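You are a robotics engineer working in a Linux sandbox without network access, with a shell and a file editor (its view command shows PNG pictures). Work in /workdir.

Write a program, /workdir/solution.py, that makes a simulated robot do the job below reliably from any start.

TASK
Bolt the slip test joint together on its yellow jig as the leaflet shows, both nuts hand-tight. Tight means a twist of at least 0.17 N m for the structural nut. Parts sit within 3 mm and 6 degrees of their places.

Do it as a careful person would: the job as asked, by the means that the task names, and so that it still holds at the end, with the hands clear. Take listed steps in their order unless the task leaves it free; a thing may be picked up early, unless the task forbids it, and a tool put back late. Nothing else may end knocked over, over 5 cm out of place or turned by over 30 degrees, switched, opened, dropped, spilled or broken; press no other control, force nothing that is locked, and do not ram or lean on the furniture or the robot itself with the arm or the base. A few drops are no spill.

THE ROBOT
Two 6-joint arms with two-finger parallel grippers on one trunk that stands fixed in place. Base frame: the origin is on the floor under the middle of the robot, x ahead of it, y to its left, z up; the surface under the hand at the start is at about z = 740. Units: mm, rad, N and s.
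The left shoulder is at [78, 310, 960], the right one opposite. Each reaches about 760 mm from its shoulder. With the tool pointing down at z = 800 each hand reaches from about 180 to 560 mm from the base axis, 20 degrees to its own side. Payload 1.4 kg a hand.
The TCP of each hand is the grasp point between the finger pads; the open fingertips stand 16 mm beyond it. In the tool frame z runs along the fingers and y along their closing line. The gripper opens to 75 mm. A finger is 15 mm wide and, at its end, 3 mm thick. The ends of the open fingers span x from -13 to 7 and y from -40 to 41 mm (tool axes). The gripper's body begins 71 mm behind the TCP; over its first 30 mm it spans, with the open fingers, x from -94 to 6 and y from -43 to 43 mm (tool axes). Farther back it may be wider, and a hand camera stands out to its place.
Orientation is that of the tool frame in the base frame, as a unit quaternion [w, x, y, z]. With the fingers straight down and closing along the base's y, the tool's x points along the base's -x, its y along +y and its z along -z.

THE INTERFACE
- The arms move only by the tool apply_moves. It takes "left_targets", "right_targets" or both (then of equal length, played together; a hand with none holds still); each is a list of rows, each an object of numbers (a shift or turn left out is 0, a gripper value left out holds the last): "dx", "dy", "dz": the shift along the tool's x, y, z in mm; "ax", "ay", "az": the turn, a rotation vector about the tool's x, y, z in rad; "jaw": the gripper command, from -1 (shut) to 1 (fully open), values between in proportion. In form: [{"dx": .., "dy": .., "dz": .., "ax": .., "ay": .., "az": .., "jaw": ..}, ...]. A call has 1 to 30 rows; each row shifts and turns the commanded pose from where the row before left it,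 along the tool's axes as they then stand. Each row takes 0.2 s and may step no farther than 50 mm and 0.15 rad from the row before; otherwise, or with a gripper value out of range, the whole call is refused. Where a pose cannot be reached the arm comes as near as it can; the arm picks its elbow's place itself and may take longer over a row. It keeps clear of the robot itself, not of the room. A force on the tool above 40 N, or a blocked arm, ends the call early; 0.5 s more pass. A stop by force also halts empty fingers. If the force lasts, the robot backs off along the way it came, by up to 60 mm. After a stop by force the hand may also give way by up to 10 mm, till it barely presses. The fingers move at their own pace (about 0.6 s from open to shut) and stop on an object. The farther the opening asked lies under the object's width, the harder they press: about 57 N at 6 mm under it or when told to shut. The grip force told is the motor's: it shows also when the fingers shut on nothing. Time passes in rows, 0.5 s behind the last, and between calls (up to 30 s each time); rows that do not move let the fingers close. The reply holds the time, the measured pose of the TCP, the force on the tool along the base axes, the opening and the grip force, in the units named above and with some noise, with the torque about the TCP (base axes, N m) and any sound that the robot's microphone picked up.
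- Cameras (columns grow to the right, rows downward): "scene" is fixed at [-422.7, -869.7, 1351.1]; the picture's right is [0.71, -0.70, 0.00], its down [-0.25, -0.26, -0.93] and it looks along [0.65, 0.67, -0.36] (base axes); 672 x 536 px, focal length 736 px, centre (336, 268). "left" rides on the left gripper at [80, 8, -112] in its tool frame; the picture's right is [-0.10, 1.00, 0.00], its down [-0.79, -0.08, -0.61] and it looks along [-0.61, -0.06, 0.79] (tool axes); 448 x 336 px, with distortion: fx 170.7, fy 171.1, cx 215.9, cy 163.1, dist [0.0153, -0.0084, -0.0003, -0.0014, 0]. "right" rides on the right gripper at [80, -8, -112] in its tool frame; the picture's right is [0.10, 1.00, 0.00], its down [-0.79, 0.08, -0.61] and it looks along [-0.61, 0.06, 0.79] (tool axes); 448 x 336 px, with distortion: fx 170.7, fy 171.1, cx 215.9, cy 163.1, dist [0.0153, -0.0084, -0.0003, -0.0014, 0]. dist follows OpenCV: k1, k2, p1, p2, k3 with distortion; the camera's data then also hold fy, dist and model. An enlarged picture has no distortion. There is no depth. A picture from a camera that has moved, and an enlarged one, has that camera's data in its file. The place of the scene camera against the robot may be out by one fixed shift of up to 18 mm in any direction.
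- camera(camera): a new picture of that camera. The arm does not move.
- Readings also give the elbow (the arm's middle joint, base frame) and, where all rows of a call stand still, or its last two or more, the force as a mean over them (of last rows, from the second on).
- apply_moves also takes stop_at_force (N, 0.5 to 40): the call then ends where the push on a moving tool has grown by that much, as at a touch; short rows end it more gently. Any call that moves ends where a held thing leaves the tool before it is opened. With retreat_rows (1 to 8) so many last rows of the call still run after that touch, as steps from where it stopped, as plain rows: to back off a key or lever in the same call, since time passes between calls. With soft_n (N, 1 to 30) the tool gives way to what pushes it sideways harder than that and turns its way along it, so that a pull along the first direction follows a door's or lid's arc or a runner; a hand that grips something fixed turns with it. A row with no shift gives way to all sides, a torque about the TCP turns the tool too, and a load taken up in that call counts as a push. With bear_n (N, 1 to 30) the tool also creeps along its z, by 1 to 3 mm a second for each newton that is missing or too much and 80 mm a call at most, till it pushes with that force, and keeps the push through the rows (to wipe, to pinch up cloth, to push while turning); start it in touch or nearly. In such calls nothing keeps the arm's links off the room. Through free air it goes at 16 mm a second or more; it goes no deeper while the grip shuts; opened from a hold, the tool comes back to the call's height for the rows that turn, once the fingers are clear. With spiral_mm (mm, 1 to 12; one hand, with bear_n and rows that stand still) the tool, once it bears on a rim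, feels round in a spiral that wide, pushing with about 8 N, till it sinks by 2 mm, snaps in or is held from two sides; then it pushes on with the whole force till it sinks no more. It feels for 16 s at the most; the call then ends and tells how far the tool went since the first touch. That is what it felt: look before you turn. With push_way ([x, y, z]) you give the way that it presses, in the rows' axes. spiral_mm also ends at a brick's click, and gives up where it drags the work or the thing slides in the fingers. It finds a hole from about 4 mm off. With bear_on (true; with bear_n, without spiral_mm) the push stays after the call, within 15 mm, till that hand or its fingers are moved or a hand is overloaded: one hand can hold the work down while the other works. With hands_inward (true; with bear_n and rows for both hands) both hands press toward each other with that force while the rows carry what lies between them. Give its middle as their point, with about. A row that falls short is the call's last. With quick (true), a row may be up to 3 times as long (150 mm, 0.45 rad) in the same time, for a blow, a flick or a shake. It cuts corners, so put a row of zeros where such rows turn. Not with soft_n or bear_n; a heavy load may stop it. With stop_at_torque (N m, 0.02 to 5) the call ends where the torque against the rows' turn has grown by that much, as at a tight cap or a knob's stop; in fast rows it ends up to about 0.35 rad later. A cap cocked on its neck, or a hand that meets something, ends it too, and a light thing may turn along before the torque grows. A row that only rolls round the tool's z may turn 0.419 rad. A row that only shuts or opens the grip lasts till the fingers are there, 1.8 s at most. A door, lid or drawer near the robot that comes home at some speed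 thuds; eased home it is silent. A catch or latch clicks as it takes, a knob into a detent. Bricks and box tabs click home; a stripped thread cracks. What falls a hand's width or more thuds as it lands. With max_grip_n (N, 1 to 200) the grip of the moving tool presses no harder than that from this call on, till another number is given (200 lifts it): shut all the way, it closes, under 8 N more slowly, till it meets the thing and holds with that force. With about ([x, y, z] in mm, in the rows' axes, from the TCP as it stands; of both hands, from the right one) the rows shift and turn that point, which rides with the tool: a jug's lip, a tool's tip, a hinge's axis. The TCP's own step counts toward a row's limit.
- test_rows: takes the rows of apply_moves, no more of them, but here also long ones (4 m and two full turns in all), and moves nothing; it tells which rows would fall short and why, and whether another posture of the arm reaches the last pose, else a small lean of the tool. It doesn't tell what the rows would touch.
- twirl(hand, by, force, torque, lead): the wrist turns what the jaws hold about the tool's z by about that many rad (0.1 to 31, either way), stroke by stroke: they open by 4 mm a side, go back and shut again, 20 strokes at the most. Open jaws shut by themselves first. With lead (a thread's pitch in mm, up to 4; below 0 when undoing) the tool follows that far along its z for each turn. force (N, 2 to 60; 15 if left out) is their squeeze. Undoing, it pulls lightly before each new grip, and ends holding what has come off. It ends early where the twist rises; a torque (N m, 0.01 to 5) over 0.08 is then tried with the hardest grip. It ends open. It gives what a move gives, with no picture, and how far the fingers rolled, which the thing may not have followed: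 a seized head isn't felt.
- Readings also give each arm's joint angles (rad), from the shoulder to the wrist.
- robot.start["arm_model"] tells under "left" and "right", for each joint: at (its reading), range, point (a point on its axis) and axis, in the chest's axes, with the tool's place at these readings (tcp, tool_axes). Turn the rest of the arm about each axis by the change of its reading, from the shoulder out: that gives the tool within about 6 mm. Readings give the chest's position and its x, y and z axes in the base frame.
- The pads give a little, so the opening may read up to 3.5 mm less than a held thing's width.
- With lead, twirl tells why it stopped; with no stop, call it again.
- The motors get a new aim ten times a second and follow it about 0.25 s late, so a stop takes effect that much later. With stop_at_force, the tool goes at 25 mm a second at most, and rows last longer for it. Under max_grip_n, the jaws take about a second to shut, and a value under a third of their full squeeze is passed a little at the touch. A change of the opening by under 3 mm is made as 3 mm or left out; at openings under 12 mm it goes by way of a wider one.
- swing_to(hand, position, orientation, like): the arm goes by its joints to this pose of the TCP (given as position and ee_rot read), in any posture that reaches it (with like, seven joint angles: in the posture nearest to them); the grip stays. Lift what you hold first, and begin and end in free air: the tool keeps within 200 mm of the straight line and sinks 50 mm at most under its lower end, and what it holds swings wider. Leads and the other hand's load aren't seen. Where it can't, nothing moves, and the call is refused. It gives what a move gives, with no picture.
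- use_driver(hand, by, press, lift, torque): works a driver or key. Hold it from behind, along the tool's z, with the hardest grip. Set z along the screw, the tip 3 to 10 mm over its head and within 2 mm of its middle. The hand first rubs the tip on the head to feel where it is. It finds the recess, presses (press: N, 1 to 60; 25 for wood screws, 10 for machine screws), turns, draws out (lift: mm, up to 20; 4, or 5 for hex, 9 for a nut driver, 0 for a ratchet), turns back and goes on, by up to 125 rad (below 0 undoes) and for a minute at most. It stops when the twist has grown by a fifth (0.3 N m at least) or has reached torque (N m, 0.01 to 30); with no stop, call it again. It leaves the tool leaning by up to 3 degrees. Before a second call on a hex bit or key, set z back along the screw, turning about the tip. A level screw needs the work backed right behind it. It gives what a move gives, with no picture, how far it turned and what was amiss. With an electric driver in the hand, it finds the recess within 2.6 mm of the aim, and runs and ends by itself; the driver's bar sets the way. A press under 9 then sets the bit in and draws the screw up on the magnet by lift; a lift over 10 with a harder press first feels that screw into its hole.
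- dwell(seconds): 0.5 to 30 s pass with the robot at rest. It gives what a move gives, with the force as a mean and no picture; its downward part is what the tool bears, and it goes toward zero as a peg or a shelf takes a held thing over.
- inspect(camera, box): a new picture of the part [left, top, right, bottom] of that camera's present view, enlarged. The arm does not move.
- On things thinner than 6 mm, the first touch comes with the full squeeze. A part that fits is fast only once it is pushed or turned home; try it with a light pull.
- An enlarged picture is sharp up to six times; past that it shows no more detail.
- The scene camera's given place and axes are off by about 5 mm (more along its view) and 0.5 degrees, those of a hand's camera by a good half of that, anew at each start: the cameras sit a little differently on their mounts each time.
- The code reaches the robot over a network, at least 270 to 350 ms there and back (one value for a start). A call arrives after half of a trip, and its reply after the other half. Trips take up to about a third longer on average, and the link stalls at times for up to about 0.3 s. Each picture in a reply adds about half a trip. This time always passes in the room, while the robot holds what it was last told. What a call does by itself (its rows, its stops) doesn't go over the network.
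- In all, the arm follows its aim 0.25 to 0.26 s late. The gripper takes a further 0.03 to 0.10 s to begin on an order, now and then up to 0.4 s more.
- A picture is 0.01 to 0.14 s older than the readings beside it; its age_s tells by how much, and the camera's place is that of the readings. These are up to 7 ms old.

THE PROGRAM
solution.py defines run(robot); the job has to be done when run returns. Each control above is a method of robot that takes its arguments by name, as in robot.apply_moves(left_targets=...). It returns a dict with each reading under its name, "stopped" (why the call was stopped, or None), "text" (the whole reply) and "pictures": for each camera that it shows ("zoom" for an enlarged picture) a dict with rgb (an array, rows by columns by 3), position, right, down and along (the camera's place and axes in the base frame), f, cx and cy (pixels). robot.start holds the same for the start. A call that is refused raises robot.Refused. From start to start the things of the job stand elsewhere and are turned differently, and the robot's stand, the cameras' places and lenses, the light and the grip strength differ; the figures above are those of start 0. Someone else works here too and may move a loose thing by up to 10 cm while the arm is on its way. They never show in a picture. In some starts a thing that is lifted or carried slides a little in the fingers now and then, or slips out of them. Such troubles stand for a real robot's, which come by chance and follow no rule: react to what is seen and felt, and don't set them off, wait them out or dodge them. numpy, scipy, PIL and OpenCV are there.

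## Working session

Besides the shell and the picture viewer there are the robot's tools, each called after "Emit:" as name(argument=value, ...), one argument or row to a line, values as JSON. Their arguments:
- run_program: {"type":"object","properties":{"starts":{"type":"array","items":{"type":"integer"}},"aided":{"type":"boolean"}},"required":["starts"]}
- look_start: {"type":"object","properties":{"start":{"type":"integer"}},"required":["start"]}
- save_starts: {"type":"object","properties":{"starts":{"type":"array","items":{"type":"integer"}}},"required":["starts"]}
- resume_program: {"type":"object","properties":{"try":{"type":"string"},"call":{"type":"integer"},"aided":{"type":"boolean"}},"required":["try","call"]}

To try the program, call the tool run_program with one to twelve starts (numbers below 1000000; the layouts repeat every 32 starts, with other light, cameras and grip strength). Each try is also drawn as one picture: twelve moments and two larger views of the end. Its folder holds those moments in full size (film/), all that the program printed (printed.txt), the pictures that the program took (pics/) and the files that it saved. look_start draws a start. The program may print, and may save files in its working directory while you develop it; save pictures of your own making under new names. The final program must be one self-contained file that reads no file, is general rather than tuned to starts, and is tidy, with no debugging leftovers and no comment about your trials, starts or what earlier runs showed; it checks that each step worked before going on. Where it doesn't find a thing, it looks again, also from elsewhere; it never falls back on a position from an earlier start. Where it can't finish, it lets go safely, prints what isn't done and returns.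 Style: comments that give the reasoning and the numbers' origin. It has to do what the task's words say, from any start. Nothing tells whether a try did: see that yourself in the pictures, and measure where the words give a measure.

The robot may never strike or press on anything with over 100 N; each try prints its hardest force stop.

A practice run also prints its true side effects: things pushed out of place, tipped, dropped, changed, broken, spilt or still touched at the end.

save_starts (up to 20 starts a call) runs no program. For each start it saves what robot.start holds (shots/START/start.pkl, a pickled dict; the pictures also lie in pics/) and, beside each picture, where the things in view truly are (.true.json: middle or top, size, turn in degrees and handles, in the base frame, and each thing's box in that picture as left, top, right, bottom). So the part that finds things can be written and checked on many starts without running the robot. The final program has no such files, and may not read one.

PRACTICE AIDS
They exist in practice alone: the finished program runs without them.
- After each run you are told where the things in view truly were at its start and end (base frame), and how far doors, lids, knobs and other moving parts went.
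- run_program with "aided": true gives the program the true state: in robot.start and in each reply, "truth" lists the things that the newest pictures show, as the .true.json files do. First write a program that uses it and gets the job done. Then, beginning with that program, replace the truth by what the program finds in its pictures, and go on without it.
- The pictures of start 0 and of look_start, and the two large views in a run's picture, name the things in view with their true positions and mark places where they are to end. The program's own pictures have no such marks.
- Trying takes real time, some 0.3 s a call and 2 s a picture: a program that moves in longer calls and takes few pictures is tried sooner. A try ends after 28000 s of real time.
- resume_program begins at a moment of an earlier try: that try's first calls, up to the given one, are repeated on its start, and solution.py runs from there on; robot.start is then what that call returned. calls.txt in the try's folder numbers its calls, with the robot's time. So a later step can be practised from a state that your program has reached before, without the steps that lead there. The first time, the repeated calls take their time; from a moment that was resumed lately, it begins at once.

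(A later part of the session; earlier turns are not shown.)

```bash
cd /workdir; cat src/a_geom.py src/b_parts.py
```

```text
from functools import cache

import cv2
import numpy as np
from scipy.linalg import block_diag
from scipy.spatial import ConvexHull
from scipy.spatial.transform import Rotation, Slerp

# ---------------------------------------------------------------------------
# Rigid motions. A pose is a 4 x 4 matrix, lengths are mm, angles rad.
# ---------------------------------------------------------------------------

DEG = np.pi / 180
UP = np.array([0.0, 0.0, 1.0])


def unit(v):
    v = np.asarray(v, float)
    return v / np.maximum(np.linalg.norm(v, axis=-1, keepdims=True), 1e-9)


def rotation(vector):
    return Rotation.from_rotvec(vector).as_matrix()


def rotvec(matrix):
    return Rotation.from_matrix(matrix[:3, :3]).as_rotvec()


def pose(place=(0, 0, 0), turn=None):
    """The pose at a place; the turn is a matrix, or an angle about the vertical."""
    T = np.eye(4)
    T[:3, 3] = place
    if turn is not None:
        T[:3, :3] = turn if np.ndim(turn) else rotation(UP * turn)
    return T


def inverse(T):
    return pose(-T[:3, :3].T @ T[:3, 3], T[:3, :3].T)


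def apply(T, points):
    return np.asarray(points, float) @ T[:3, :3].T + T[:3, 3]


def shifted(T, shift):
    return pose(T[:3, 3] + shift, T[:3, :3])


def twist(step, pivot):
    """The motion that turns by step[3:] about the pivot and then shifts by step[:3]."""
    R = rotation(step[3:])
    return pose(pivot + step[:3] - R @ pivot, R)


def untwist(T, pivot):
    return np.r_[apply(T, pivot) - pivot, rotvec(T)]


def yaw_of(T):
    return np.arctan2(T[1, 0] - T[0, 1], T[0, 0] + T[1, 1])


def lean_of(T):
    return np.arccos(np.clip(T[2, 2], -1, 1))


def wrap(angle, period=2 * np.pi):
    return (angle + period / 2) % period - period / 2


def spread(*sigmas):
    """A covariance from three shifts (mm) and three turns (degrees)."""
    return np.diag((np.array(sigmas, float) * [1, 1, 1, DEG, DEG, DEG]) ** 2 + 1e-12)


# ---------------------------------------------------------------------------
# Shapes: edges to look for in pictures, and convex solids that hide them.
# ---------------------------------------------------------------------------

def rectangle(length, width, x=0.0, y=0.0):
    return np.array([(1, 1), (-1, 1), (-1, -1), (1, -1)]) * [length / 2, width / 2] + [x, y]


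def polygon(sides, across_flats, x=0.0, y=0.0):
    """A regular polygon with a corner on the x axis."""
    angle = np.arange(sides) * 2 * np.pi / sides
    radius = across_flats / 2 / np.cos(np.pi / sides)
    return np.c_[np.cos(angle), np.sin(angle)] * radius + [x, y]


def upright(outline, low, high):
    return np.vstack([np.c_[outline, np.full(len(outline), z)] for z in (low, high)])


def faces_of(corners):
    """The planes (n, d) of a convex body: n . p + d < 0 inside."""
    return np.unique(ConvexHull(corners).equations.round(6), axis=0)


class Shape:
    """Edge samples and solids in a thing's own frame.

    An edge sample is a row of: point, tangent, the normals of the two faces that meet
    there, the radius of its rounding, and its length. A rod's flank has no faces; its
    first normal is zero and its second one holds +1 or -1 for the side.
    """

    def __init__(self, step=1.0):
        self.step = step
        self.edges = np.zeros((0, 14))
        self.solids = []

    def add_edges(self, points, tangent, first, second, rounding, length):
        columns = [np.broadcast_to(v, points.shape) for v in (points, tangent, first, second)]
        columns.append(np.broadcast_to([rounding, length], (len(points), 2)))
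        self.edges = np.vstack([self.edges, np.hstack(columns)])

    def line(self, a, b, first, second, rounding=0.0):
        a, b = np.array(a, float), np.array(b, float)
        length = np.linalg.norm(b - a)
        count = max(1, int(length / self.step))
        points = a + np.outer((np.arange(count) + 0.5) / count, b - a)
        if np.any(first):
            first, second = unit(first), unit(second)
            points -= rounding * (first + second) / (1 + first @ second)
        self.add_edges(points, unit(b - a), first, second, rounding, length / count)

    def circle(self, x, y, z, diameter, first, second):
        """A level circle; the two faces' normals are given as (outward, upward)."""
        count = int(np.pi * diameter / self.step)
        angle = np.arange(count) * 2 * np.pi / count
        out = np.c_[np.cos(angle), np.sin(angle), 0 * angle]
        normals = [unit(out * n[0] + UP * n[1]) for n in (first, second)]
        self.add_edges(out * diameter / 2 + [x, y, z], np.cross(UP, out), *normals, 0.0,
                       np.pi * diameter / count)

    def rim(self, outline, z, first, second, rounding=0.0):
        """A level polygon; the normals as for a circle."""
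        for a, b in zip(outline, np.roll(outline, -1, 0)):
            out = unit([b[1] - a[1], a[0] - b[0], 0])
            self.line([*a, z], [*b, z], out * first[0] + UP * first[1],
                      out * second[0] + UP * second[1], rounding)

    def posts(self, outline, low, high, rounding=0.0, sign=1):
        """The upright edges of a prism, or with sign -1 of a hole."""
        sides = np.roll(outline, -1, 0) - outline
        out = sign * unit(np.c_[sides[:, 1], -sides[:, 0], 0 * sides[:, 0]])
        for i, corner in enumerate(outline):
            self.line([*corner, low], [*corner, high], out[i - 1], out[i], rounding)

    def solid(self, corners, holes=(), skin=0.25):
        """A body that hides what is behind it. It is shrunk so as not to hide its own edges."""
        thinner = np.array([0, 0, 0, skin])
        self.solids.append((np.array(corners, float), faces_of(corners) + thinner,
                            [faces_of(hole) - thinner for hole in holes]))

    def prism(self, outline, low, high, rounding=0.0, holes=()):
        self.rim(outline, high, (1, 0), (0, 1), rounding)
        self.rim(outline, low, (1, 0), (0, -1), rounding)
        self.posts(outline, low + rounding, high - rounding, rounding)
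        self.solid(upright(outline, low, high), holes, 0.25 + 0.5 * rounding)

    def ridge(self, points, faces, rounding):
        """A chain of edges; faces gives for each of them a third point on either face."""
        for a, b, (c, d) in zip(points, points[1:], faces):
            normals = [np.cross(b - a, own - a) for own in (c, d)]
            normals = [-n * np.sign(n @ (other - a)) for n, other in zip(normals, (d, c))]
            self.line(a, b, *normals, rounding)

    def flanks(self, x, y, diameter, low, high):
        for side in (1, -1):
            self.line([x, y, low], [x, y, high], np.zeros(3), np.full(3, side), diameter / 2)

    def rod(self, x, y, diameter, low, high, holes=()):
        self.circle(x, y, high, diameter, (1, 0), (0, 1))
        self.circle(x, y, low, diameter, (1, 0), (0, -1))
        self.flanks(x, y, diameter, low, high)
        self.solid(upright(polygon(16, diameter * 0.98, x, y), low, high), holes)

    def bore(self, x, y, diameter, low, high):
        """Adds a hole's rims, and returns the hole for the solid that has it."""
        self.circle(x, y, high, diameter, (-1, 0), (0, 1))
        self.circle(x, y, low, diameter, (-1, 0), (0, -1))
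        return upright(polygon(16, diameter, x, y), low - 1, high + 1)

    def outline(self, eye):
        """The indices and points of the edge samples that face an eye."""
        P, T, A, B = (self.edges[:, i:i + 3] for i in (0, 3, 6, 9))
        rounding = self.edges[:, 12:13]
        sight = eye - P
        first, second = (A * sight).sum(1) > 0, (B * sight).sum(1) > 0
        flank = ~A.any(1)
        across = np.cross(T, sight)
        distance = np.linalg.norm(across, axis=1, keepdims=True) + 1e-9
        across /= distance
        side = np.where(flank, B[:, 0], np.sign((across * (A + B)).sum(1)))[:, None]
        # A rounded edge shows where the line of sight grazes it, or else at its middle.
        sine = np.minimum(rounding / distance, 0.9)
        grazing = side * across * np.sqrt(1 - sine ** 2) + np.cross(across, T) * sine
        crease = (first & second & ~flank)[:, None]
        points = P + rounding * np.where(crease, unit(A + B), grazing)
        index = np.flatnonzero(first | second | flank)
        return index, points[index]

    def contains(self, points, depth=0.0):
        """Which of the points lie at least so deep in this shape."""
        inside = np.zeros(len(points), bool)
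        for _, faces, holes in self.solids:
            here = (points @ faces[:, :3].T + faces[:, 3]).max(1) < -depth
            for hole in holes:
                here &= (points @ hole[:, :3].T + hole[:, 3]).max(1) > depth
            inside |= here
        return inside

    def hides(self, eye, points):
        """Which of the points lie behind or in this shape, seen from the eye."""
        rays = points - eye
        lengths = np.linalg.norm(rays, axis=1)
        hidden = np.zeros(len(points), bool)
        for corners, faces, holes in self.solids:
            middle = corners.mean(0)
            radius = np.linalg.norm(corners - middle, axis=1).max() + 4
            along = np.clip(rays @ (middle - eye) / lengths, 0, lengths)
            near = np.linalg.norm(eye + rays * (along / lengths)[:, None] - middle, axis=1) < radius
            near = np.flatnonzero(near & ~hidden)
            if len(near):
                enter, leave = pierce(faces, eye, rays[near])
                hit = enter < leave
                for hole in holes:
                    first, last = pierce(hole, eye, rays[near])
                    hit &= (first > enter) | (last < leave)
                hidden[near] = hit
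        return hidden


def pierce(faces, eye, rays):
    """The stretch of each ray, from 0 to 1, that runs inside a convex body."""
    slope = rays @ faces[:, :3].T
    slope[np.abs(slope) < 1e-9] = 1e-9
    meet = -(faces[:, :3] @ eye + faces[:, 3]) / slope
    return (np.maximum(np.where(slope < 0, meet, -np.inf).max(1), 0),
            np.minimum(np.where(slope > 0, meet, np.inf).min(1), 1))

# ---------------------------------------------------------------------------
# The parts. Sizes are those of the M16 set as measured in enlarged pictures.
# Each part's origin is the middle of its underside; long sides run along y.
# ---------------------------------------------------------------------------

PEDESTALS = [(x, y) for x in (-90, -20) for y in (70, 0)]


def jig_shape():
    shape = Shape()
    shape.prism(rectangle(100, 260), 2, 15, 1.2)
    for side in (1, -1):
        outer, mouth, seat = (polygon(6, size, 0, 30 * side) for size in (36.4, 28, 25.1))
        shape.prism(outer, 15, 23.2, holes=[upright(polygon(6, 26, 0, 30 * side), 14, 24)])
        shape.rim(mouth, 23.2, (-1, 0.8), (0, 1))
        shape.rim(seat, 21.4, (-1, 0), (-1, 0.8))
        shape.rim(seat, 15, (-1, 0), (0, -1))
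        shape.prism(rectangle(67.2, 17, 0, 107 * side), 15, 35)
        for x in (29.6, -29.6):
            foot, ridge = rectangle(8, 17, x, 107 * side), rectangle(4, 17, x, 107 * side)
            shape.posts(foot, 35, 40.5)
            shape.rim(ridge, 42.8, (1, 0.5), (0, 1))
            shape.solid(np.vstack([upright(foot, 35, 40.5), upright(ridge, 35, 42.8)]))
    return shape


def bolt_shape():
    shape = Shape(0.5)
    shape.prism(polygon(6, 24), 0, 10, 1.1)
    shape.flanks(0, 0, 15.9, 10, 53.3)
    shape.circle(0, 0, 10, 15.9, (1, 0), (0, -1))
    shape.circle(0, 0, 53.3, 15.9, (1, 0), (1, 1))
    shape.circle(0, 0, 55.3, 12.7, (1, 1), (0, 1))
    shape.solid(np.vstack([upright(polygon(16, 15.6), 10, 53.3), upright(polygon(16, 12.5), 10, 55.3)]))
    return shape


def washer_shape():
    shape = Shape(0.5)
    shape.rod(0, 0, 30, 0, 4, [shape.bore(0, 0, 16.7, 0, 4)])
    return shape


def nut_shape():
    shape = Shape(0.5)
    shape.prism(polygon(6, 24), 0, 13, 0.7, [shape.bore(0, 0, 16.8, 0, 13)])
    return shape


def plate_shape(length, thickness, holes):
    shape = Shape(0.7)
    shape.prism(rectangle(50, length), 0, thickness, 0, [shape.bore(0, y, 18.5, 0, thickness) for y in holes])
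    return shape


def rack_shape():
    shape = Shape(1.5)
    shape.prism(rectangle(300, 170), 0, 7.8, 1)
    for y in (36, -36):
        shape.solid(upright(rectangle(279, 10, 0, y), 7.8, 18))
    return shape


def tray_shape():
    shape = Shape(1.0)
    shape.prism(rectangle(220, 190), 0, 7.8, 1)
    for x, y in PEDESTALS:
        shape.rod(x, y, 22.7, 7.8, 18)
    return shape


# Cross-sections of a finger in tool axes, from its tip up: z, the x of its front and back edge, and
# how far its inner and outer face lie beyond half the opening. The tips meet first.
FINGER = np.array([(16, 6.5, -7.5, 0, 3), (-11, 6.5, -33, 1.6, 7.7), (-42, 6.5, -62, 3.5, 20.5),
                   (-71, 6.5, -105, 5, 26)])


def finger_rings(opening, side):
    return np.array([[(x, side * (opening / 2 + y), z)
                      for x, y in ((front, inner), (front, outer), (back, outer), (back, inner))]
                     for z, front, back, inner, outer in FINGER])


def fingers_shape(opening):
    shape = Shape(0.5)
    for side in (1, -1):
        rings = finger_rings(opening, side)
        for k in range(4):
            shape.ridge(rings[:3, k], [(ring[k - 1], ring[k - 3]) for ring in rings[:2]], 0.75)
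            shape.ridge(rings[0, [k - 1, k]], [(rings[1, k], rings[0, k - 3])], 0.75)
        for low, high in zip(rings, rings[1:]):
            shape.solid(np.vstack([low, high]), skin=0.6)
    return shape


def fingers_cover(opening):
    """The fingers as something that only hides; swollen, lest their edges pass for a part's."""
    shape = Shape()
    for side in (1, -1):
        rings = finger_rings(opening, side)
        for low, high in zip(rings, rings[1:]):
            shape.solid(np.vstack([low, high]), skin=-0.5)
    shape.solid(upright(rectangle(100, 86, -44), -101, -71))
    return shape


def tub_shape():
    """A laundry tub by its foot and inner rim, with room over its middle for what is heaped in it."""
    shape = Shape(2.0)
    shape.rim(rectangle(280, 200), 0, (1, 0), (0, -1))
    shape.rim(rectangle(284, 202), 81, (1, 0), (0, 1))
    shape.solid(upright(rectangle(290, 210), 0, 81), skin=12.0)
    shape.solid(upright(rectangle(240, 140), 0, 150), skin=30.0)
    return shape


def leaflet_shape():
    """A card that leans away from the robot; its origin is the middle of its foot."""
    shape = Shape(2.0)
    up, left = np.array([np.sin(26 * DEG), 0, np.cos(26 * DEG)]), np.array([0, 210.0, 0])
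    face = np.cross(up, unit(left))
    shape.line(-left, left, face, -up)
    for side in (left, -left):
        shape.line(side, side + 280 * up, face, side)
    for low in range(0, 280, 20):
        shape.solid([side + mark * up - depth * face
                     for side in (left, -left) for mark in (low, low + 20) for depth in (0, 3)])
    return shape
```

```bash
cd /workdir; cat src/c_vision.py src/d_kin.py src/e_belief.py
```

```text
# ---------------------------------------------------------------------------
# Pictures, and fitting shapes to their edges.
# ---------------------------------------------------------------------------

BINS = 8  # edge directions that are told apart in the coarse search
# Shares of a shape's edges that must show: to follow a thing, and to believe in a new one.
GOOD_FIT, SURE_FIT = 0.45, 0.6


class View:
    """A picture without distortion, with its camera's pose as the arm reads it."""

    def __init__(self, picture):
        axes = np.column_stack([picture[key] for key in ("right", "down", "along")])
        self.camera = pose(picture["position"], Rotation.from_matrix(axes).as_matrix())
        self.focal = np.array([picture["f"], picture.get("fy", picture["f"])], float)
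        self.centre = np.array([picture["cx"], picture["cy"]], float) - 0.5
        rgb = np.ascontiguousarray(picture["rgb"], np.uint8)
        self.size = np.array(rgb.shape[1::-1])
        valid = np.ones(rgb.shape[:2], np.uint8)
        if "dist" in picture:
            K = np.array([[self.focal[0], 0, self.centre[0]], [0, self.focal[1], self.centre[1]], [0, 0, 1]])
            maps = cv2.initUndistortRectifyMap(K, np.array(picture["dist"], float), None, K,
                                               tuple(map(int, self.size)), cv2.CV_32FC1)
            rgb = cv2.remap(rgb, *maps, cv2.INTER_CUBIC, borderMode=cv2.BORDER_REPLICATE)
            valid = cv2.remap(valid, *maps, cv2.INTER_NEAREST)
        else:
            # An enlarged picture is padded with black where the box has other proportions.
            valid[~rgb.any((1, 2))] = 0
            valid[:, ~rgb.any((0, 2))] = 0
        self.valid = cv2.erode(valid, np.ones((9, 9), np.uint8), borderValue=0) > 0
        self.rgb = rgb
        # The power lifts the faint edges on black parts toward those on bright ones.
        tone = cv2.GaussianBlur(255 * (rgb.astype(np.float32) / 255 + 0.03) ** 0.7, (0, 0), 0.7)
        self.slopes = [cv2.Scharr(tone, cv2.CV_32F, *order, scale=1 / 32) for order in ((1, 0), (0, 1))]
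        steep = np.sqrt((self.slopes[0] ** 2 + self.slopes[1] ** 2).mean(2))
        # Most of a picture is flat, so its gentler slopes tell the grain.
        self.faint = 0.7 + 2.2 * np.percentile(steep[self.valid], 35)
        self.gaps, self.evidence = None, {}

    def pixels(self, points):
        """Pixel places and depths of points in the base frame."""
        local = (points - self.camera[:3, 3]) @ self.camera[:3, :3]
        depth = np.maximum(local[..., 2:], 1e-3)
        return local[..., :2] / depth * self.focal + self.centre, local[..., 2]

    def rays(self, pixels):
        flat = (np.asarray(pixels, float) - self.centre) / self.focal
        return np.concatenate([flat, np.ones(flat.shape[:-1] + (1,))], -1) @ self.camera[:3, :3].T

    def cells(self, pixels):
        """Row and column of the nearest pixel, and whether that is a part of the picture."""
        column = np.clip(pixels[..., 0] + 0.5, 0, self.size[0] - 1).astype(int)
        row = np.clip(pixels[..., 1] + 0.5, 0, self.size[1] - 1).astype(int)
        return row, column, self.valid[row, column]

    def share(self, mask, points):
        """The share of some points that fall on a mask's pixels."""
        row, column, valid = self.cells(self.pixels(points)[0])
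        return (mask[row, column] & valid).mean(-1)

    def edge_gaps(self):
        """For each direction and pixel, how far off the next edge of that direction is."""
        if self.gaps is None:
            gx, gy = self.slopes
            xx, yy, xy = (gx * gx).mean(2), (gy * gy).mean(2), (gx * gy).mean(2)
            angle = 0.5 * np.arctan2(2 * xy, xx - yy)
            steep = np.sqrt(xx + yy)
            dx, dy = (np.int16(30 * steep * part) for part in (np.cos(angle), np.sin(angle)))
            edges = (cv2.Canny(dx, dy, 30 * self.faint, 60 * self.faint, L2gradient=True) > 0) & self.valid
            self.gaps = np.array([
                cv2.distanceTransform(np.uint8(~(edges & (np.abs(wrap(angle - k * np.pi / BINS, np.pi)) < 0.36))),
                                      cv2.DIST_L2, 3) for k in range(BINS)])
        return self.gaps

    def edge_evidence(self, blur):
        """Nearness to an edge of each direction, less what is usual round there: clutter counts nothing."""
        blur = round(2 * blur) / 2
        if blur not in self.evidence:
            near = np.exp(-0.5 * (self.edge_gaps() / blur) ** 2)
            usual = np.array([cv2.blur(layer, (int(20 * blur),) * 2) for layer in near])
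            self.evidence[blur] = np.float32((near - usual) * self.valid)
        return self.evidence[blur]

    def edges_across(self, pixels, normals, reach):
        """Places (px along each normal) and strengths of the edges within reach of some pixels."""
        steps = np.arange(-np.ceil(reach) - 1, np.ceil(reach) + 1.1, 0.5)
        tangents = normals[:, ::-1] * [-1, 1]
        gx = gy = 0
        for aside in (-1.0, 1.0):
            where = np.float32((pixels + aside * tangents)[:, None] + steps[:, None] * normals[:, None])
            gx, gy = (total + cv2.remap(slope, where, None, cv2.INTER_CUBIC, borderMode=cv2.BORDER_REPLICATE) / 2
                      for total, slope in zip((gx, gy), self.slopes))
        across = ((gx * normals[:, :1, None] + gy * normals[:, 1:, None]) ** 2).mean(2)
        steep = np.sqrt(across)
        before, here, after = steep[:, :-2], steep[:, 1:-1], steep[:, 2:]
        peak = (here > before) & (here >= after)
        places = steps[1:-1] + peak * 0.25 * (before - after) / np.minimum(before - 2 * here + after, -1e-6)
        aligned = (across / ((gx ** 2 + gy ** 2).mean(2) + 1e-6))[:, 1:-1]
        return places, peak * here * aligned ** 4


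class Contour:
    """Those edge samples of some placed shapes that a view can see, a few pixels apart."""

    def __init__(self, view, bodies, cover=(), limit=700):
        self.view = view
        eye = view.camera[:3, 3]
        parts = []
        for shape, T in bodies:
            index, points = shape.outline(apply(inverse(T), eye))
            along = shape.edges[index, 3:6] * shape.edges[index, 13:]
            parts.append(np.c_[apply(T, points), along @ T[:3, :3].T])
        rows = np.vstack(parts)
        pixels, depth = view.pixels(rows[:, :3])
        inside = view.cells(pixels)[2] & (depth > 15)
        rows, pixels = rows[inside], pixels[inside]
        lengths = np.linalg.norm(view.pixels(rows[:, :3] + rows[:, 3:6])[0] - pixels, axis=1)
        spacing = max(2.5, lengths.sum() / limit)
        chosen = np.diff(np.cumsum(np.minimum(lengths / spacing, 1)) // 1, prepend=0) > 0
        rows = rows[chosen]
        for shape, T in list(cover) + list(bodies):
            back = inverse(T)
            rows = rows[~shape.hides(apply(back, eye), apply(back, rows[:, :3]))]
        self.points, self.along = rows[:, :3], rows[:, 3:]
        pixels = view.pixels(self.points)[0]
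        self.normals = unit(view.pixels(self.points + self.along)[0] - pixels)[:, ::-1] * [1, -1]

    def __len__(self):
        return len(self.points)

    def coarse_scores(self, turns, shifts, blur):
        """For many trial motions, how many samples then lie within about blur px of a fitting edge."""
        gaps = self.view.edge_gaps()
        points = self.points @ turns.transpose(0, 2, 1) + shifts[:, None]
        pixels = self.view.pixels(points)[0]
        along = self.view.pixels(points + self.along @ turns.transpose(0, 2, 1))[0] - pixels
        direction = np.round(np.arctan2(-along[..., 0], along[..., 1]) * BINS / np.pi).astype(int) % BINS
        row, column, valid = self.view.cells(pixels)
        return np.where(valid, np.exp(-0.5 * (gaps[direction, row, column] / blur) ** 2), 0.25).sum(1)

    def shift_scores(self, shifts, blur):
        """For many shifts, the mean evidence of edges under the samples."""
        direction = np.round(np.arctan2(self.normals[:, 1], self.normals[:, 0]) * BINS / np.pi).astype(int) % BINS
        row, column, _ = self.view.cells(self.view.pixels(self.points + shifts[:, None])[0])
        return self.view.edge_evidence(blur)[direction, row, column].mean(1)

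    def pull(self, motion, pivot, blur):
        """How each sample's pixel moves with the pose, how far off its edge is, and the trust in that."""
        view = self.view
        points = apply(motion, self.points)
        pixels, depth = view.pixels(points)
        places, strength = view.edges_across(pixels, self.normals, 2.5 * blur + 0.5)
        near = np.exp(-0.5 * (places / blur) ** 2)
        clear = strength ** 2 / (strength ** 2 + view.faint ** 2)
        share = near * clear * np.sqrt(strength)
        best = (np.arange(len(places)), share.argmax(1))
        # Beside a far stronger edge, a weak one is mostly the halo that sharpening leaves.
        trust = (near * clear)[best] * np.minimum(1, 3 * strength[best] / (strength.max(1) + 1e-6))
        flat = (pixels - view.centre) / view.focal
        scaled = self.normals * view.focal
        by_shift = (np.c_[scaled, -(scaled * flat).sum(1)] / depth[:, None]) @ view.camera[:3, :3].T
        return np.c_[by_shift, np.cross(points - pivot, by_shift)], places[best], trust * view.cells(pixels)[2]


class Fit:
    """The motion that lays shapes on their edges, its covariance, and how well they then fit."""

    def __init__(self, motion, covariance, trust, surprise):
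        self.motion, self.covariance = motion, covariance
        self.count = len(trust)
        self.quality = trust.mean() if self.count >= 8 else 0.0
        self.merit = self.quality - 0.004 * surprise


def moved(bodies, motion):
    return [(shape, motion @ T) for shape, T in bodies]


def hunt(views, bodies, cover, pivot, prior, tries=500):
    """A few promising motions within the prior, by random search that narrows round the best."""
    random = np.random.default_rng(0)
    contours = [c for c in (Contour(view, bodies, cover, 260) for view in views) if len(c)]
    if not contours:
        return []
    root = np.linalg.cholesky(prior)
    J = np.vstack([c.pull(np.eye(4), pivot, 0.5)[0] for c in contours]) @ root
    scatter = np.sqrt((J ** 2).sum(1).mean())
    if scatter < 1.5:
        return []
    count = sum(map(len, contours))
    # Directions that hardly show in the pictures may be searched in longer steps.
    values, vectors = np.linalg.eigh(J.T @ J / len(J))
    trials = random.normal(size=(3 * tries, 6)) * 1.3
    for blur in np.geomspace(max(scatter / 3, 1.5), 1.2, 5):
        steps = trials @ root.T
        turns = rotation(steps[:, 3:])
        shifts = pivot + steps[:, :3] - turns @ pivot
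        score = sum(c.coarse_scores(turns, shifts, blur) for c in contours) / count
        score -= 0.004 * (trials ** 2).sum(1)
        best = []
        for i in np.argsort(-score)[:120]:
            if all(np.sqrt((((trials[i] - b) @ vectors) ** 2) @ values) > blur for b in best):
                best.append(trials[i])
                if len(best) == 8:
                    break
        stride = np.minimum(0.5 * blur / np.sqrt(np.maximum(values, 1e-9)), 0.6)
        children = np.repeat(best, tries // len(best), 0)
        trials = np.vstack([best, children + random.normal(size=children.shape) * stride @ vectors.T])
    return [twist(root @ b, pivot) for b in best[:3]]


def settle(views, bodies, cover, pivot, prior, motion, blurs):
    """Gauss-Newton on the distances to the nearest edges, within an ever narrower band."""
    stiffness = np.linalg.inv(prior)
    information, trust = stiffness, np.zeros(0)
    for band in blurs:
        contours = [c for c in (Contour(view, moved(bodies, motion), cover) for view in views) if len(c)]
        if not contours:
            break
        extra = np.eye(4)
        for blur in band:
            centre = apply(extra @ motion, pivot)
            J, off, trust = map(np.concatenate, zip(*(c.pull(extra, centre, blur) for c in contours)))
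            # Neighbouring samples err together, so each counts as if good to 1.5 px only.
            weight = trust / max(1.5, blur) ** 2
            information = J.T @ (J * weight[:, None]) + stiffness
            step = np.linalg.solve(information, J.T @ (weight * off) - stiffness @ untwist(extra @ motion, pivot))
            extra = twist(step, centre) @ extra
        motion = extra @ motion
    step = untwist(motion, pivot)
    return Fit(motion, np.linalg.inv(information), trust, step @ stiffness @ step)


def fit(views, bodies, cover, pivot, prior):
    """Moves the bodies together, about the pivot and within the prior, onto their edges."""
    starts = [np.eye(4)] + hunt(views, bodies, cover, pivot, prior)
    rough = max((settle(views, bodies, cover, pivot, prior, motion, [(3, 2.5, 2, 1.5, 1.2)]) for motion in starts),
                key=lambda result: result.merit)
    return settle(views, bodies, cover, pivot, prior, rough.motion, [(1.5, 1.2, 1.0, 1.0)])

# ---------------------------------------------------------------------------
# Kinematics in closed form. All functions here also take stacks of poses.
# ---------------------------------------------------------------------------

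# Link sizes, from the points and axes of robot.start["arm_model"].
SHOULDER, UPPER_ARM, FOREARM, WRIST = 20.0, 264.0, 252.2, 73.9
STRAIGHT_ELBOW = 0.240
TCP_FROM_WRIST = np.array([44.0, 0.0, 166.4])
DOWN = np.diag([-1.0, 1.0, -1.0])


def about(axis, angle):
    angle = np.asarray(angle, float)
    return rotation(angle.reshape(-1, 1) * np.eye(3)[axis]).reshape(angle.shape + (3, 3))


def poses(places, turns):
    T = np.zeros(np.broadcast_shapes(np.shape(places)[:-1], turns.shape[:-2]) + (4, 4))
    T[..., :3, :3], T[..., :3, 3], T[..., 3, 3] = turns, places, 1
    return T


def hand_turn(heading, tilt):
    """Fingers that close level and point toward a heading, tilted up from straight down.

    With a positive tilt the camera is below the hand, with a negative one above it.
    """
    return about(2, heading) @ about(1, -np.asarray(tilt, float)) @ DOWN


class Chain:
    def __init__(self, start, side):
        model = start["arm_model"][side]
        self.base = np.array(start["chest position"]) + [*model["point"][0][:2], model["point"][1][2]]
        # The model lists a third joint that this arm lacks. The right arm counts some joints
        # the other way round, but their ranges are symmetric where it matters.
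        self.limits = np.delete(np.array(model["range"], float), 2, 0)
        self.limits[2, 0] = STRAIGHT_ELBOW

    def forward(self, q):
        """The tool's pose, and for each joint a point on its axis and that axis."""
        q = np.moveaxis(np.asarray(q, float), -1, 0)
        plane = about(2, -q[0])
        out, side, up = (plane[..., k] for k in range(3))
        pitch = q[1] + q[2] + q[3]
        points = [self.base + 0 * out, self.base + SHOULDER * out]
        for length, angle in ((UPPER_ARM, q[1]), (FOREARM, q[1] + q[2] - STRAIGHT_ELBOW), (WRIST, pitch)):
            points.append(points[-1] + length * (np.sin(angle)[..., None] * out + np.cos(angle)[..., None] * up))
        wrist = plane @ about(1, pitch - np.pi)
        R = wrist @ about(0, q[4] - np.pi / 2) @ about(2, q[5]) @ DOWN
        axes = [-up, side, side, side, wrist[..., 0], -R[..., 2]]
        return poses(points[-1] + R @ TCP_FROM_WRIST, R), np.stack(points + points[-1:], -2), np.stack(axes, -2)

    def joints(self, T, offsets=0.0):
        """The joint angles of a tool pose, and their least margin (rad) to a stop or a straight elbow."""
        R = T[..., :3, :3]
        x, y, z = np.moveaxis(T[..., :3, 3] - R @ TCP_FROM_WRIST - self.base, -1, 0)
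        heading = np.arctan2(y, x)
        M = about(2, -heading) @ R @ DOWN
        pitch = np.arctan2(M[..., 0, 2], M[..., 2, 2]) + np.pi
        out, up = np.hypot(x, y) - SHOULDER - WRIST * np.sin(pitch), z - WRIST * np.cos(pitch)
        cosine = (out ** 2 + up ** 2 - UPPER_ARM ** 2 - FOREARM ** 2) / (2 * UPPER_ARM * FOREARM)
        bend = np.arccos(np.clip(cosine, -1, 1))
        lift = np.arctan2(out, up) - np.arctan2(FOREARM * np.sin(bend), UPPER_ARM + FOREARM * np.cos(bend))
        q = np.stack([-heading, lift, bend + STRAIGHT_ELBOW, wrap(pitch - lift - bend - STRAIGHT_ELBOW),
                      np.pi / 2 - np.arcsin(np.clip(M[..., 1, 2], -1, 1)),
                      np.arctan2(M[..., 1, 0], M[..., 1, 1])], -1)
        margin = np.minimum(q - offsets - self.limits[:, 0], self.limits[:, 1] - q + offsets).min(-1)
        return q, margin - np.maximum(cosine - 1, 0)

    def jacobian(self, q):
        T, points, axes = self.forward(q)
        return np.c_[np.cross(axes, T[:3, 3] - points), axes].T

    def weight_torques(self, q, load=0.0):
        """N m on each joint from the links, taken as point masses of a light arm, and a load (kg)."""
        T, points, axes = self.forward(q)
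        places = np.array([(points[1] + points[2]) / 2, (points[2] + points[3]) / 2, points[4],
                           apply(T, [-30, 0, -100]), T[:3, 3]])
        weights = 9.81e-3 * np.array([1.0, 1.0, 0.45, 0.8, load])
        borne = np.arange(6)[:, None] <= [1, 2, 3, 5, 5]
        levers = ((places - points[:, None]) * (borne * weights)[..., None]).sum(1)
        return (np.cross(levers, -UP) * axes).sum(1)

# ---------------------------------------------------------------------------
# One Kalman filter holds the errors of both arms and the places of all things.
# A picture tells where a thing is against a camera, and so corrects both.
# ---------------------------------------------------------------------------

class Belief:
    def __init__(self):
        self.mean, self.covariance = np.zeros(0), np.zeros((0, 0))

    def add(self, covariance):
        """Takes in new unknowns, and returns their place in the state."""
        start = len(self.mean)
        self.mean = np.r_[self.mean, np.zeros(len(covariance))]
        self.covariance = block_diag(self.covariance, covariance)
        return slice(start, len(self.mean))

    def fade(self, block, keep, fresh):
        """Keeps a share of what is known of some unknowns, and adds a fresh doubt."""
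        self.mean[block] *= keep
        self.covariance[block] *= keep
        self.covariance[:, block] *= keep
        self.covariance[block, block] += fresh

    def learn(self, H, prior, step, posterior):
        """Takes in that H @ state, of which prior was the covariance, has turned out step off."""
        gain = np.linalg.solve(prior, H @ self.covariance).T
        self.mean += gain @ step
        self.covariance -= gain @ (prior - posterior) @ gain.T


def lever(offset):
    """Restates a twist about a pivot that lies at an offset from its own."""
    return np.block([[np.eye(3), np.cross(np.eye(3), offset).T], [np.zeros((3, 3)), np.eye(3)]])


class Thing:
    """A part or fixture. A part that is fitted on the jig goes along with that."""

    def __init__(self, belief):
        self.belief = belief
        self.block = belief.add(np.eye(6))
        self.kind = self.origin = self.base = None

    def put(self, T, doubt, base=None):
        self.base = base
        self.origin = inverse(base.pose) @ T if base else T
        self.belief.fade(self.block, 0, doubt)

    def loosen(self, doubt):
        self.belief.fade(self.block, 1, doubt)

    @property
    def pose(self):
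        T = self.base.pose @ self.origin if self.base else self.origin
        return twist(self.belief.mean[self.block], T[:3, 3]) @ T

    @property
    def body(self):
        return self.kind.shape, self.pose

    @property
    def corners(self):
        return apply(self.pose, self.kind.corners)

    @property
    def middle(self):
        return apply(self.pose, self.kind.middle)

    def sensitivity(self):
        """How the pose, as a twist about its origin, depends on the filter's state."""
        H = np.zeros((6, len(self.belief.mean)))
        H[:, self.block] = np.eye(6)
        if self.base:
            H[:, self.base.block] = lever(self.pose[:3, 3] - self.base.pose[:3, 3])
        return H
```

```bash
cd /workdir; cat src/f_arm.py src/g_scene.py
```

```text
# ---------------------------------------------------------------------------
# An arm with its hand and camera. Callers give and get true poses; what the
# motors read, and what they are told so as to read that, stays in here.
# ---------------------------------------------------------------------------

FULLY_OPEN = 75.0
ROW_KEYS = ("dx", "dy", "dz", "ax", "ay", "az")
# The readings are off by some degrees: taken as an offset of each joint (rad), a bending of
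# each joint under weight (rad per N m), and the small errors of the camera's and the arm's mounts.
OFFSETS = np.array([1.0, 1.2, 1.2, 1.5, 1.5, 1.5]) * DEG
BENDING = np.array([0.0, 0.12, 0.2, 0.6, 0.6, 0.6]) * DEG
MOUNTS = np.array([1.0, 1.0, 2.0, 0.3 * DEG, 0.3 * DEG, 0.3 * DEG])
# What that leaves is a smooth function of the posture, taken as a sum of random waves,
# and a little play in the gears that holds only near the present posture.
WAVES = np.random.default_rng(1).normal(size=(50, 6)) / 0.8
RIPPLE = np.array([1.3, 1.3, 1.3, 0.25 * DEG, 0.25 * DEG, 0.25 * DEG])
PLAY = spread(0.6, 0.6, 0.6, 0.1, 0.1, 0.1)
LONGEST_TRIM = np.array([10, 10, 10, 0.06, 0.06, 0.06])


class Halted(Exception):
    """A move ended early: by force, at the end of the arm's reach, or as the load slipped out."""


def straight(start, goal):
    """Poses along a straight line with an even turn."""
    turn = rotvec(goal[:3, :3] @ start[:3, :3].T)
    share = np.linspace(0, 1, 12)[:, None]
    return poses(start[:3, 3] + share * (goal[:3, 3] - start[:3, 3]), rotation(share * turn) @ start[:3, :3])


def size_of(miss):
    """A twist in mm: its turn as at 30 mm from the TCP, and its height, which matters less, by half."""
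    return np.linalg.norm(miss * [1, 1, 0.5, 30, 30, 30])


class Arm:
    def __init__(self, robot, side, belief):
        self.robot, self.side, self.belief = robot, side, belief
        self.chain = Chain(robot.start, side)
        self.note(robot.start)
        self.aim = self.read
        self.lead = np.zeros(6)  # how far the aim must lead the reading, against sag and friction
        self.wide = View(robot.start["pictures"][side])
        self.stated_mount = self.mount = inverse(self.read) @ self.wide.camera
        self.mount_doubt = spread(3, 3, 4, 0.01, 0.01, 0.01)
        self.errors = belief.add(np.diag(np.r_[OFFSETS, BENDING, MOUNTS, np.tile(RIPPLE, 2 * len(WAVES))] ** 2))
        self.play = belief.add(PLAY)
        self.play_posture = self.chain.joints(self.read)[0]
        self.held, self.in_hand = None, None  # the kind of part in the fingers, and its pose in the tool frame

    def note(self, reply):
        w, x, y, z = reply[self.side + "_ee_rot"]
        self.read = pose(reply[self.side + "_position"], Rotation.from_quat([x, y, z, w]).as_matrix())
        self.opening = float(reply[self.side + "_gripper_width"])
        self.torque = np.array(reply[self.side + "_torque"], float)
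        self.force = np.array(reply[self.side + "_contact_force"], float)

    # -- from readings to true poses ------------------------------------------------------------

    def nearness(self, q):
        return np.exp(-((q - self.play_posture) ** 2).sum() / 0.4 ** 2)

    def sensitivity(self, read):
        """How the true tool pose, as a twist about the TCP, depends on the filter's state."""
        q = self.chain.joints(read)[0]
        J = self.chain.jacobian(q)
        torques = self.chain.weight_torques(q, self.held.mass if self.held else 0.0)
        waves = np.r_[np.cos(WAVES @ q), np.sin(WAVES @ q)] / np.sqrt(len(WAVES))
        H = np.zeros((6, len(self.belief.mean)))
        H[:, self.errors] = np.c_[J, J * torques, block_diag(np.eye(3), read[:3, :3]), np.kron(waves, np.eye(6))]
        H[:, self.play] = self.nearness(q) * np.eye(6)
        return H

    def corrected(self, read):
        return twist(self.sensitivity(read) @ self.belief.mean, read[:3, 3]) @ read

    def as_read(self, T):
        read = T
        for _ in range(3):
            read = read @ inverse(self.corrected(read)) @ T
        return read

    @property
    def pose(self):
        return self.corrected(self.read)

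    def margin(self, T):
        """The joints' margin (rad) at true poses."""
        return self.chain.joints(T, self.belief.mean[self.errors][:6])[1]

    # -- moving ---------------------------------------------------------------------------------

    def send(self, aims, opening=None, **options):
        """Plays one row for each aim."""
        for first in range(0, len(aims), 30):
            chain = [self.aim] + list(aims[first:first + 30])
            steps = [inverse(a) @ b for a, b in zip(chain, chain[1:])]
            rows = [dict(zip(ROW_KEYS, map(float, [*step[:3, 3], *rotvec(step)]))) for step in steps]
            if opening is not None:
                rows[0]["jaw"] = float(np.clip(2 * opening / FULLY_OPEN - 1, -1, 1))
            reply = self.robot.apply_moves(**{self.side + "_targets": rows}, **options)
            self.note(reply)
            self.aim = chain[-1]
            reason = reply["stopped"] or next((key for key in reply if "out of reach" in key), None)
            if reason:
                dbg("  HALTED", reason, self.force)  #dbg
                self.aim = twist(self.lead, self.read[:3, 3]) @ self.read
                raise Halted(reason)

    def aim_for(self, T):
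        read = self.as_read(T)
        return twist(self.lead, read[:3, 3]) @ read

    def follow(self, path, pace=1.0, opening=None, **options):
        """Goes along true poses. At full pace a row is 30 mm or 0.1 rad, less at both ends."""
        aims = np.array([self.aim] + [self.aim_for(T) for T in path[1:]])
        turns = Rotation.from_matrix(aims[:, :3, :3])
        effort = np.hypot(np.linalg.norm(np.diff(aims[:, :3, 3], axis=0), axis=1) / 30,
                          (turns[1:] * turns[:-1].inv()).magnitude() / 0.1) / pace
        effort = np.r_[0, np.cumsum(effort + 1e-6)]
        count = int(np.ceil(effort[-1])) + (2 if effort[-1] > 2 else 0)
        strides = np.minimum(np.minimum(np.arange(count) + 1, count - np.arange(count)), 3)
        marks = np.minimum(np.cumsum(strides) / strides.sum(), 1) * effort[-1]
        places = np.column_stack([np.interp(marks, effort, aims[:, k, 3]) for k in range(3)])
        self.send(poses(places, Slerp(effort, turns)(marks).as_matrix()), opening, **options)

    def glide(self, goal, pace=1.0, **options):
        self.follow(straight(self.corrected(twist(-self.lead, self.aim[:3, 3]) @ self.aim), goal), pace, **options)

    def miss(self, goal):
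        now = self.pose
        return untwist(goal @ inverse(now), now[:3, 3])

    def trim(self, goal):
        """Friction and sag leave the hand some millimetres off; from now on the aim makes up for that."""
        miss = self.miss(goal)
        self.lead += np.clip(0.75 * miss, -LONGEST_TRIM, LONGEST_TRIM)
        return miss

    def home_in(self, goal, tolerance=0.7, tries=4):
        for _ in range(tries):
            if size_of(self.miss(goal)) < tolerance:
                return
            dbg("     home", deg6(self.miss(goal)), "lead", deg6(self.lead))  #dbg
            self.trim(goal)
            self.send([self.aim_for(goal)])

    def set_opening(self, opening, **options):
        self.send([self.aim], opening, **options)

    # -- seeing ---------------------------------------------------------------------------------

    def bodies(self, tool):
        return [(fingers_cover(self.opening), tool)] + ([(self.held.shape, tool @ self.in_hand)] if self.held else [])

    def photo(self, box=None):
        if box is None:
            picture = self.robot.camera(camera=self.side)["pictures"][self.side]
        else:
            picture = self.robot.inspect(camera=self.side, box=[float(v) for v in box])["pictures"]["zoom"]
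        view = View(picture)
        view.read = view.camera @ inverse(self.stated_mount)
        q = self.chain.joints(view.read)[0]
        keep = self.nearness(q)
        self.belief.fade(self.play, keep, (1 - keep ** 2) * PLAY)
        self.play_posture = q
        return self.place(view)

    def place(self, view):
        """Puts a view's camera where it is now believed to have been."""
        view.tool = self.corrected(view.read)
        view.camera = view.tool @ self.mount
        return view

    def close_up(self, points, border=6):
        """An enlarged picture round some points, at most six times, in the proportions of the whole."""
        self.wide.camera = self.pose @ self.mount
        size = self.wide.size
        pixels = np.clip(self.wide.pixels(points)[0], 0, size)
        share = np.clip(((np.ptp(pixels, axis=0) + 2 * border) / size).max(), 1 / 6, 0.99)
        half = size * share / 2
        middle = np.clip((pixels.min(0) + pixels.max(0)) / 2, half + 0.5, size - half - 0.5)
        return self.photo([*(middle - half), *(middle + half)])

    def find_fingers(self):
        """The camera sits some millimetres off its stated place; the open fingers show by how much."""
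        tips = np.vstack([finger_rings(self.opening, side)[:2, 0] for side in (1, -1)])
        view = self.close_up(apply(self.pose, tips), 12)
        view.camera = self.mount
        result = fit([view], [(fingers_shape(self.opening), np.eye(4))], [], np.zeros(3), self.mount_doubt)
        if result.quality > 0.4:
            self.mount, self.mount_doubt = inverse(result.motion) @ self.mount, result.covariance
        return result.quality > 0.4

    def find_held(self, view, cover):
        """Fits the held part. The pads fix it along their closing line, but it may slide and swing between them."""
        tool = self.place(view).tool
        turn = block_diag(tool[:3, :3], tool[:3, :3])
        spin = np.r_[0, 0, 0, (tool @ self.in_hand)[:3, 2]] * (6 * DEG if self.held.alike == 6 else 0)
        cover = cover + [(fingers_cover(self.opening), tool)]
        for doubt in (spread(2, 0.7, 2, 1.5, 4, 1.5), spread(6, 1, 6, 4, 14, 4)):
            result = fit([view], [(self.held.shape, tool @ self.in_hand)], cover, apply(tool, [0, 0, 10]),
                         turn @ doubt @ turn.T + np.outer(spin, spin))
            dbg("   held q", result.quality, "n", result.count, deg6(untwist(inverse(tool) @ result.motion @ tool, np.array([0, 0, 10.]))))  #dbg
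            if result.quality > GOOD_FIT:
                self.in_hand = inverse(tool) @ result.motion @ tool @ self.in_hand
                return True
        return False

# ---------------------------------------------------------------------------
# What is on the table: finding it, and keeping track of it.
# ---------------------------------------------------------------------------

TABLE = 740.0
PICTURE_NOISE = spread(0.3, 0.3, 0.3, 0.15, 0.15, 0.15)


def painted(rgb, paint):
    """Which pixels may show that paint. The bounds are wide, since light and glare vary."""
    red, green, blue = np.moveaxis(rgb.astype(np.float32), -1, 0)
    total, light = red + green + blue + 60, rgb.max(-1)
    warm, yellow = (red - green) / total, (green - blue) / total
    if paint == "brass":
        return (yellow > 0.07) & (warm > 0)
    if paint == "red":
        return ((warm > 0.035) | (light > 225)) & (yellow < 0.055)
    grey = (np.abs(warm) < 0.06) & (np.abs(yellow) < 0.05)
    return grey & (light < 105 if paint == "black" else light > 70)


class Kind:
    """What all things of one sort share. Fixtures have neither paint nor mass.

    Things look the same after a turn by 2 pi / alike. Each stance is a way in which they
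    can rest, given as their pose over a point of the surface that bears them.
    """

    def __init__(self, name, shape, alike=1, paint=None, mass=0.0, stances=(np.eye(4),)):
        self.name, self.shape, self.alike = name, shape, alike
        self.paint, self.mass, self.stances = paint, mass, stances
        self.corners = np.vstack([corners for corners, _, _ in shape.solids])
        self.middle = (self.corners.min(0) + self.corners.max(0)) / 2
        self.radius = np.linalg.norm(self.corners - self.middle, axis=1).max()
        spots = np.random.default_rng(0).uniform(self.corners.min(0), self.corners.max(0), (600, 3))
        self.spots = spots[shape.contains(spots, 1.2)][:24]


# A lying bolt rests on its head and its tip, 12 and 8 mm from its axis and 43 mm apart.
LYING = pose((-23, 0, 12.9), about(1, np.pi / 2 + np.arctan(4 / 43)) @ about(2, np.pi / 2))

JIG = Kind("jig", jig_shape())
TRAY = Kind("tray", tray_shape())
RACK = Kind("rack", rack_shape())
TUB = Kind("tub", tub_shape())
LEAFLET = Kind("leaflet", leaflet_shape())
# The masses (kg) are those of steel.
BOLT = Kind("bolt", bolt_shape(), 6, "black", 0.11, (np.eye(4), LYING))
WASHER = Kind("washer", washer_shape(), 36, "steel", 0.015)
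NUT = Kind("nut", nut_shape(), 6, "brass", 0.03)
COVER = Kind("cover plate", plate_shape(116, 6, (30, -30)), 2, "steel", 0.25)
PULL = Kind("pull plate", plate_shape(120, 10, (32,)), 1, "red", 0.45)


class Ground:
    """The height of whatever stands on the table, on a grid of 1 mm."""

    CORNER, SIZE = np.array([0.0, -900.0]), np.array([1100, 1800])

    def __init__(self, things):
        heights = np.full(self.SIZE, TABLE, np.float32)
        solids = [apply(thing.pose, corners) for thing in things for corners, _, _ in thing.kind.shape.solids]
        for corners in sorted(solids, key=lambda corners: corners[:, 2].max()):
            hull = cv2.convexHull(np.int32(16 * (corners[:, :2] - self.CORNER)[:, ::-1]).copy())
            cv2.fillConvexPoly(heights, hull, float(corners[:, 2].max()), shift=4)
        self.swollen = {0: heights}

    def under(self, points, reach=0):
        """The greatest height within reach (mm) of some points."""
        if reach not in self.swollen:
            disc = cv2.getStructuringElement(cv2.MORPH_ELLIPSE, (2 * reach + 1,) * 2)
            self.swollen[reach] = cv2.dilate(self.swollen[0], disc)
        row, column = (np.clip(points[..., k] - self.CORNER[k] + 0.5, 0, self.SIZE[k] - 1).astype(int) for k in (0, 1))
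        return self.swollen[reach][row, column]


def silhouette(view, bodies):
    mask = np.zeros(view.valid.shape, np.uint8)
    for shape, T in bodies:
        for corners, _, _ in shape.solids:
            pixels, depth = view.pixels(apply(T, corners))
            if depth.min() > 5:
                cv2.fillConvexPoly(mask, cv2.convexHull(np.int32(pixels)), 1)
    return mask > 0


def sweep(view, allowed, ground, kind, stance, yaws, area):
    """The likeliest poses of a thing in an area (x from, x to, y from, y to), on allowed pixels."""
    stride = float(np.clip(kind.radius / 14, 2.5, 7))
    if yaws is None:
        period = 2 * np.pi / (kind.alike if stance[2, 2] > 0.5 else 1)
        yaws = np.arange(0, period - 0.01, 2.2 * stride / kind.radius)
    # A plate bridges what is under it, a small part rests on what is under its middle.
    feet = np.c_[np.zeros(15), np.linspace(-55, 55, 15), np.zeros(15)] if kind.radius > 40 else np.zeros((1, 3))
    ticks = np.arange(-45, 45, stride) + stride / 2
    patch = np.array([(x, y, TABLE + 8) for x in ticks for y in ticks])
    found = []
    for corner in np.mgrid[area[0]:area[1]:90, area[2]:area[3]:90, :1].reshape(3, -1).T:
        pixels, depth = view.pixels(corner + patch + [45, 45, 0])
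        in_sight = (corner + patch + [45, 45, 0])[view.cells(pixels)[2] & (depth > 50)]
        for yaw in yaws if len(in_sight) else ():
            T = pose(turn=yaw) @ stance
            places = np.c_[in_sight[:, :2], ground.under(in_sight[:, None] + feet @ about(2, yaw).T).max(1)]
            if kind.paint:
                shown = view.share(allowed, places[:, None] + apply(T, kind.spots[:6]))
                places = places[(shown > 0.3) & (places[:, 2] < TABLE + 60)]
            if not len(places):
                continue
            # The edges that face the camera hardly change within one patch, so they are worked out once.
            anchor = places[len(places) // 2]
            contour = Contour(view, [(kind.shape, shifted(T, anchor))], limit=70 + kind.radius)
            if len(contour) < 15:
                continue
            blur = max(1.4, 0.55 * stride * view.focal[0] / np.linalg.norm(anchor - view.camera[:3, 3]))
            scores = contour.shift_scores(places - anchor, blur)
            for _ in range(3):
                best = scores.argmax()
                found.append((scores[best], shifted(T, places[best])))
                scores[np.linalg.norm(places - places[best], axis=1) < 15] = 0
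    kept = []
    for score, T in sorted(found, key=lambda item: -item[0]):
        # The same place is tried again only at another height, or with the thing turned end for end.
        rivals = [other for other in kept if np.linalg.norm(apply(T - other, kind.middle) * [1, 1, 4]) < 15]
        if score > 0.16 and len(kept) < 7 and all(np.trace(T[:3, :3] @ other[:3, :3].T) < 0 for other in rivals):
            kept.append(T)
    return kept, spread(2 * stride, 2 * stride, 0.7, 0.2, 0.2, 2 * stride / kind.radius / DEG)


class Scene:
    def __init__(self, belief):
        self.belief = belief
        self.things, self.spares = [], []

    def add(self, kind, T, doubt, base=None):
        thing = self.spares.pop() if self.spares else Thing(self.belief)
        thing.kind = kind
        thing.put(T, doubt, base)
        self.things.append(thing)
        return thing

    def remove(self, thing):
        self.things.remove(thing)
        self.spares.append(thing)

    def loose(self, kind):
        return [thing for thing in self.things if thing.kind is kind and not thing.base]

    def fixtures(self):
        return [thing for thing in self.things if not thing.kind.paint]

    def cover(self, arm, view, but=None):
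        """All that might hide something in a view."""
        return [thing.body for thing in self.things if thing is not but] + arm.bodies(view.tool)

    def compare(self, arm, view, thing):
        """Fits a thing near where it is believed to be."""
        pivot = thing.pose[:3, 3]
        H = thing.sensitivity() - lever(pivot - arm.place(view).tool[:3, 3]) @ arm.sensitivity(view.read)
        prior = H @ self.belief.covariance @ H.T + PICTURE_NOISE
        result = fit([view], [thing.body], self.cover(arm, view, thing), pivot, prior)
        result.lesson = (H, prior, untwist(result.motion, pivot), result.covariance)
        return result

    def measure(self, arm, view, thing, least=25):
        """Learns from a view where a thing is. Tells whether it is there, or None if too little of it shows."""
        result = self.compare(arm, view, thing)
        if thing.kind is PULL and not thing.base:
            # Its outline is the same end for end, and its hole may not have shown so far.
            thing.origin = thing.origin @ pose(turn=np.pi)
            turned = self.compare(arm, view, thing)
            if turned.quality > result.quality + 0.03:
                result = turned
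            else:
                thing.origin = thing.origin @ pose(turn=np.pi)
        dbg("   measure", thing.kind.name, "q", result.quality, "n", result.count, deg6(result.lesson[2]), "chi", chi(result))  #dbg
        if result.count < least:
            return None
        if result.quality > GOOD_FIT:
            self.belief.learn(*result.lesson)
            arm.place(view)
        return bool(result.quality > GOOD_FIT)

    def plausible(self, arm, view, paint, kind, T):
        """Whether a part at this pose would show its paint, and stand neither in nor behind what is known."""
        spots = apply(T, kind.spots)
        taken = silhouette(view, [thing.body for thing in self.things if thing.kind.paint] + arm.bodies(view.tool))
        inside = max(thing.kind.shape.contains(apply(inverse(thing.pose), spots), 1.5).mean() for thing in self.things)
        return view.share(~taken, spots) > 0.7 and view.share(paint, spots) > 0.4 and inside < 0.15

    def discover(self, arm, view, kinds, area, yaws=None):
        """Adds the things of some kinds that show in a view and are not yet known."""
        free = ~silhouette(view, arm.bodies(arm.place(view).tool))
        found = []
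        for kind in kinds:
            paint = painted(view.rgb, kind.paint) & free
            ground = Ground(self.fixtures() if kind.paint else [])
            for stance in kind.stances:
                places, doubt = sweep(view, paint, ground, kind, stance, yaws, area)
                for T in places:
                    if not kind.paint or self.plausible(arm, view, paint, kind, T):
                        trial = self.add(kind, T, doubt)
                        result = self.compare(arm, view, trial)
                        self.remove(trial)
                        if result.count > 40:
                            found.append((result.merit, kind, paint, T, result.motion @ T, doubt))
        new = []
        for merit, kind, paint, T, fitted, doubt in sorted(found, key=lambda item: -item[0]):
            if (merit > SURE_FIT and self.plausible(arm, view, paint, kind, fitted) if kind.paint
                    else merit > GOOD_FIT and not self.loose(kind)):
                new.append(self.add(kind, T, doubt))
                self.measure(arm, view, new[-1])
                dbg("  new", kind.name, "q", merit, new[-1].pose[:3, 3], yaw_of(T) / DEG, lean_of(T) / DEG)  #dbg
        return new
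```

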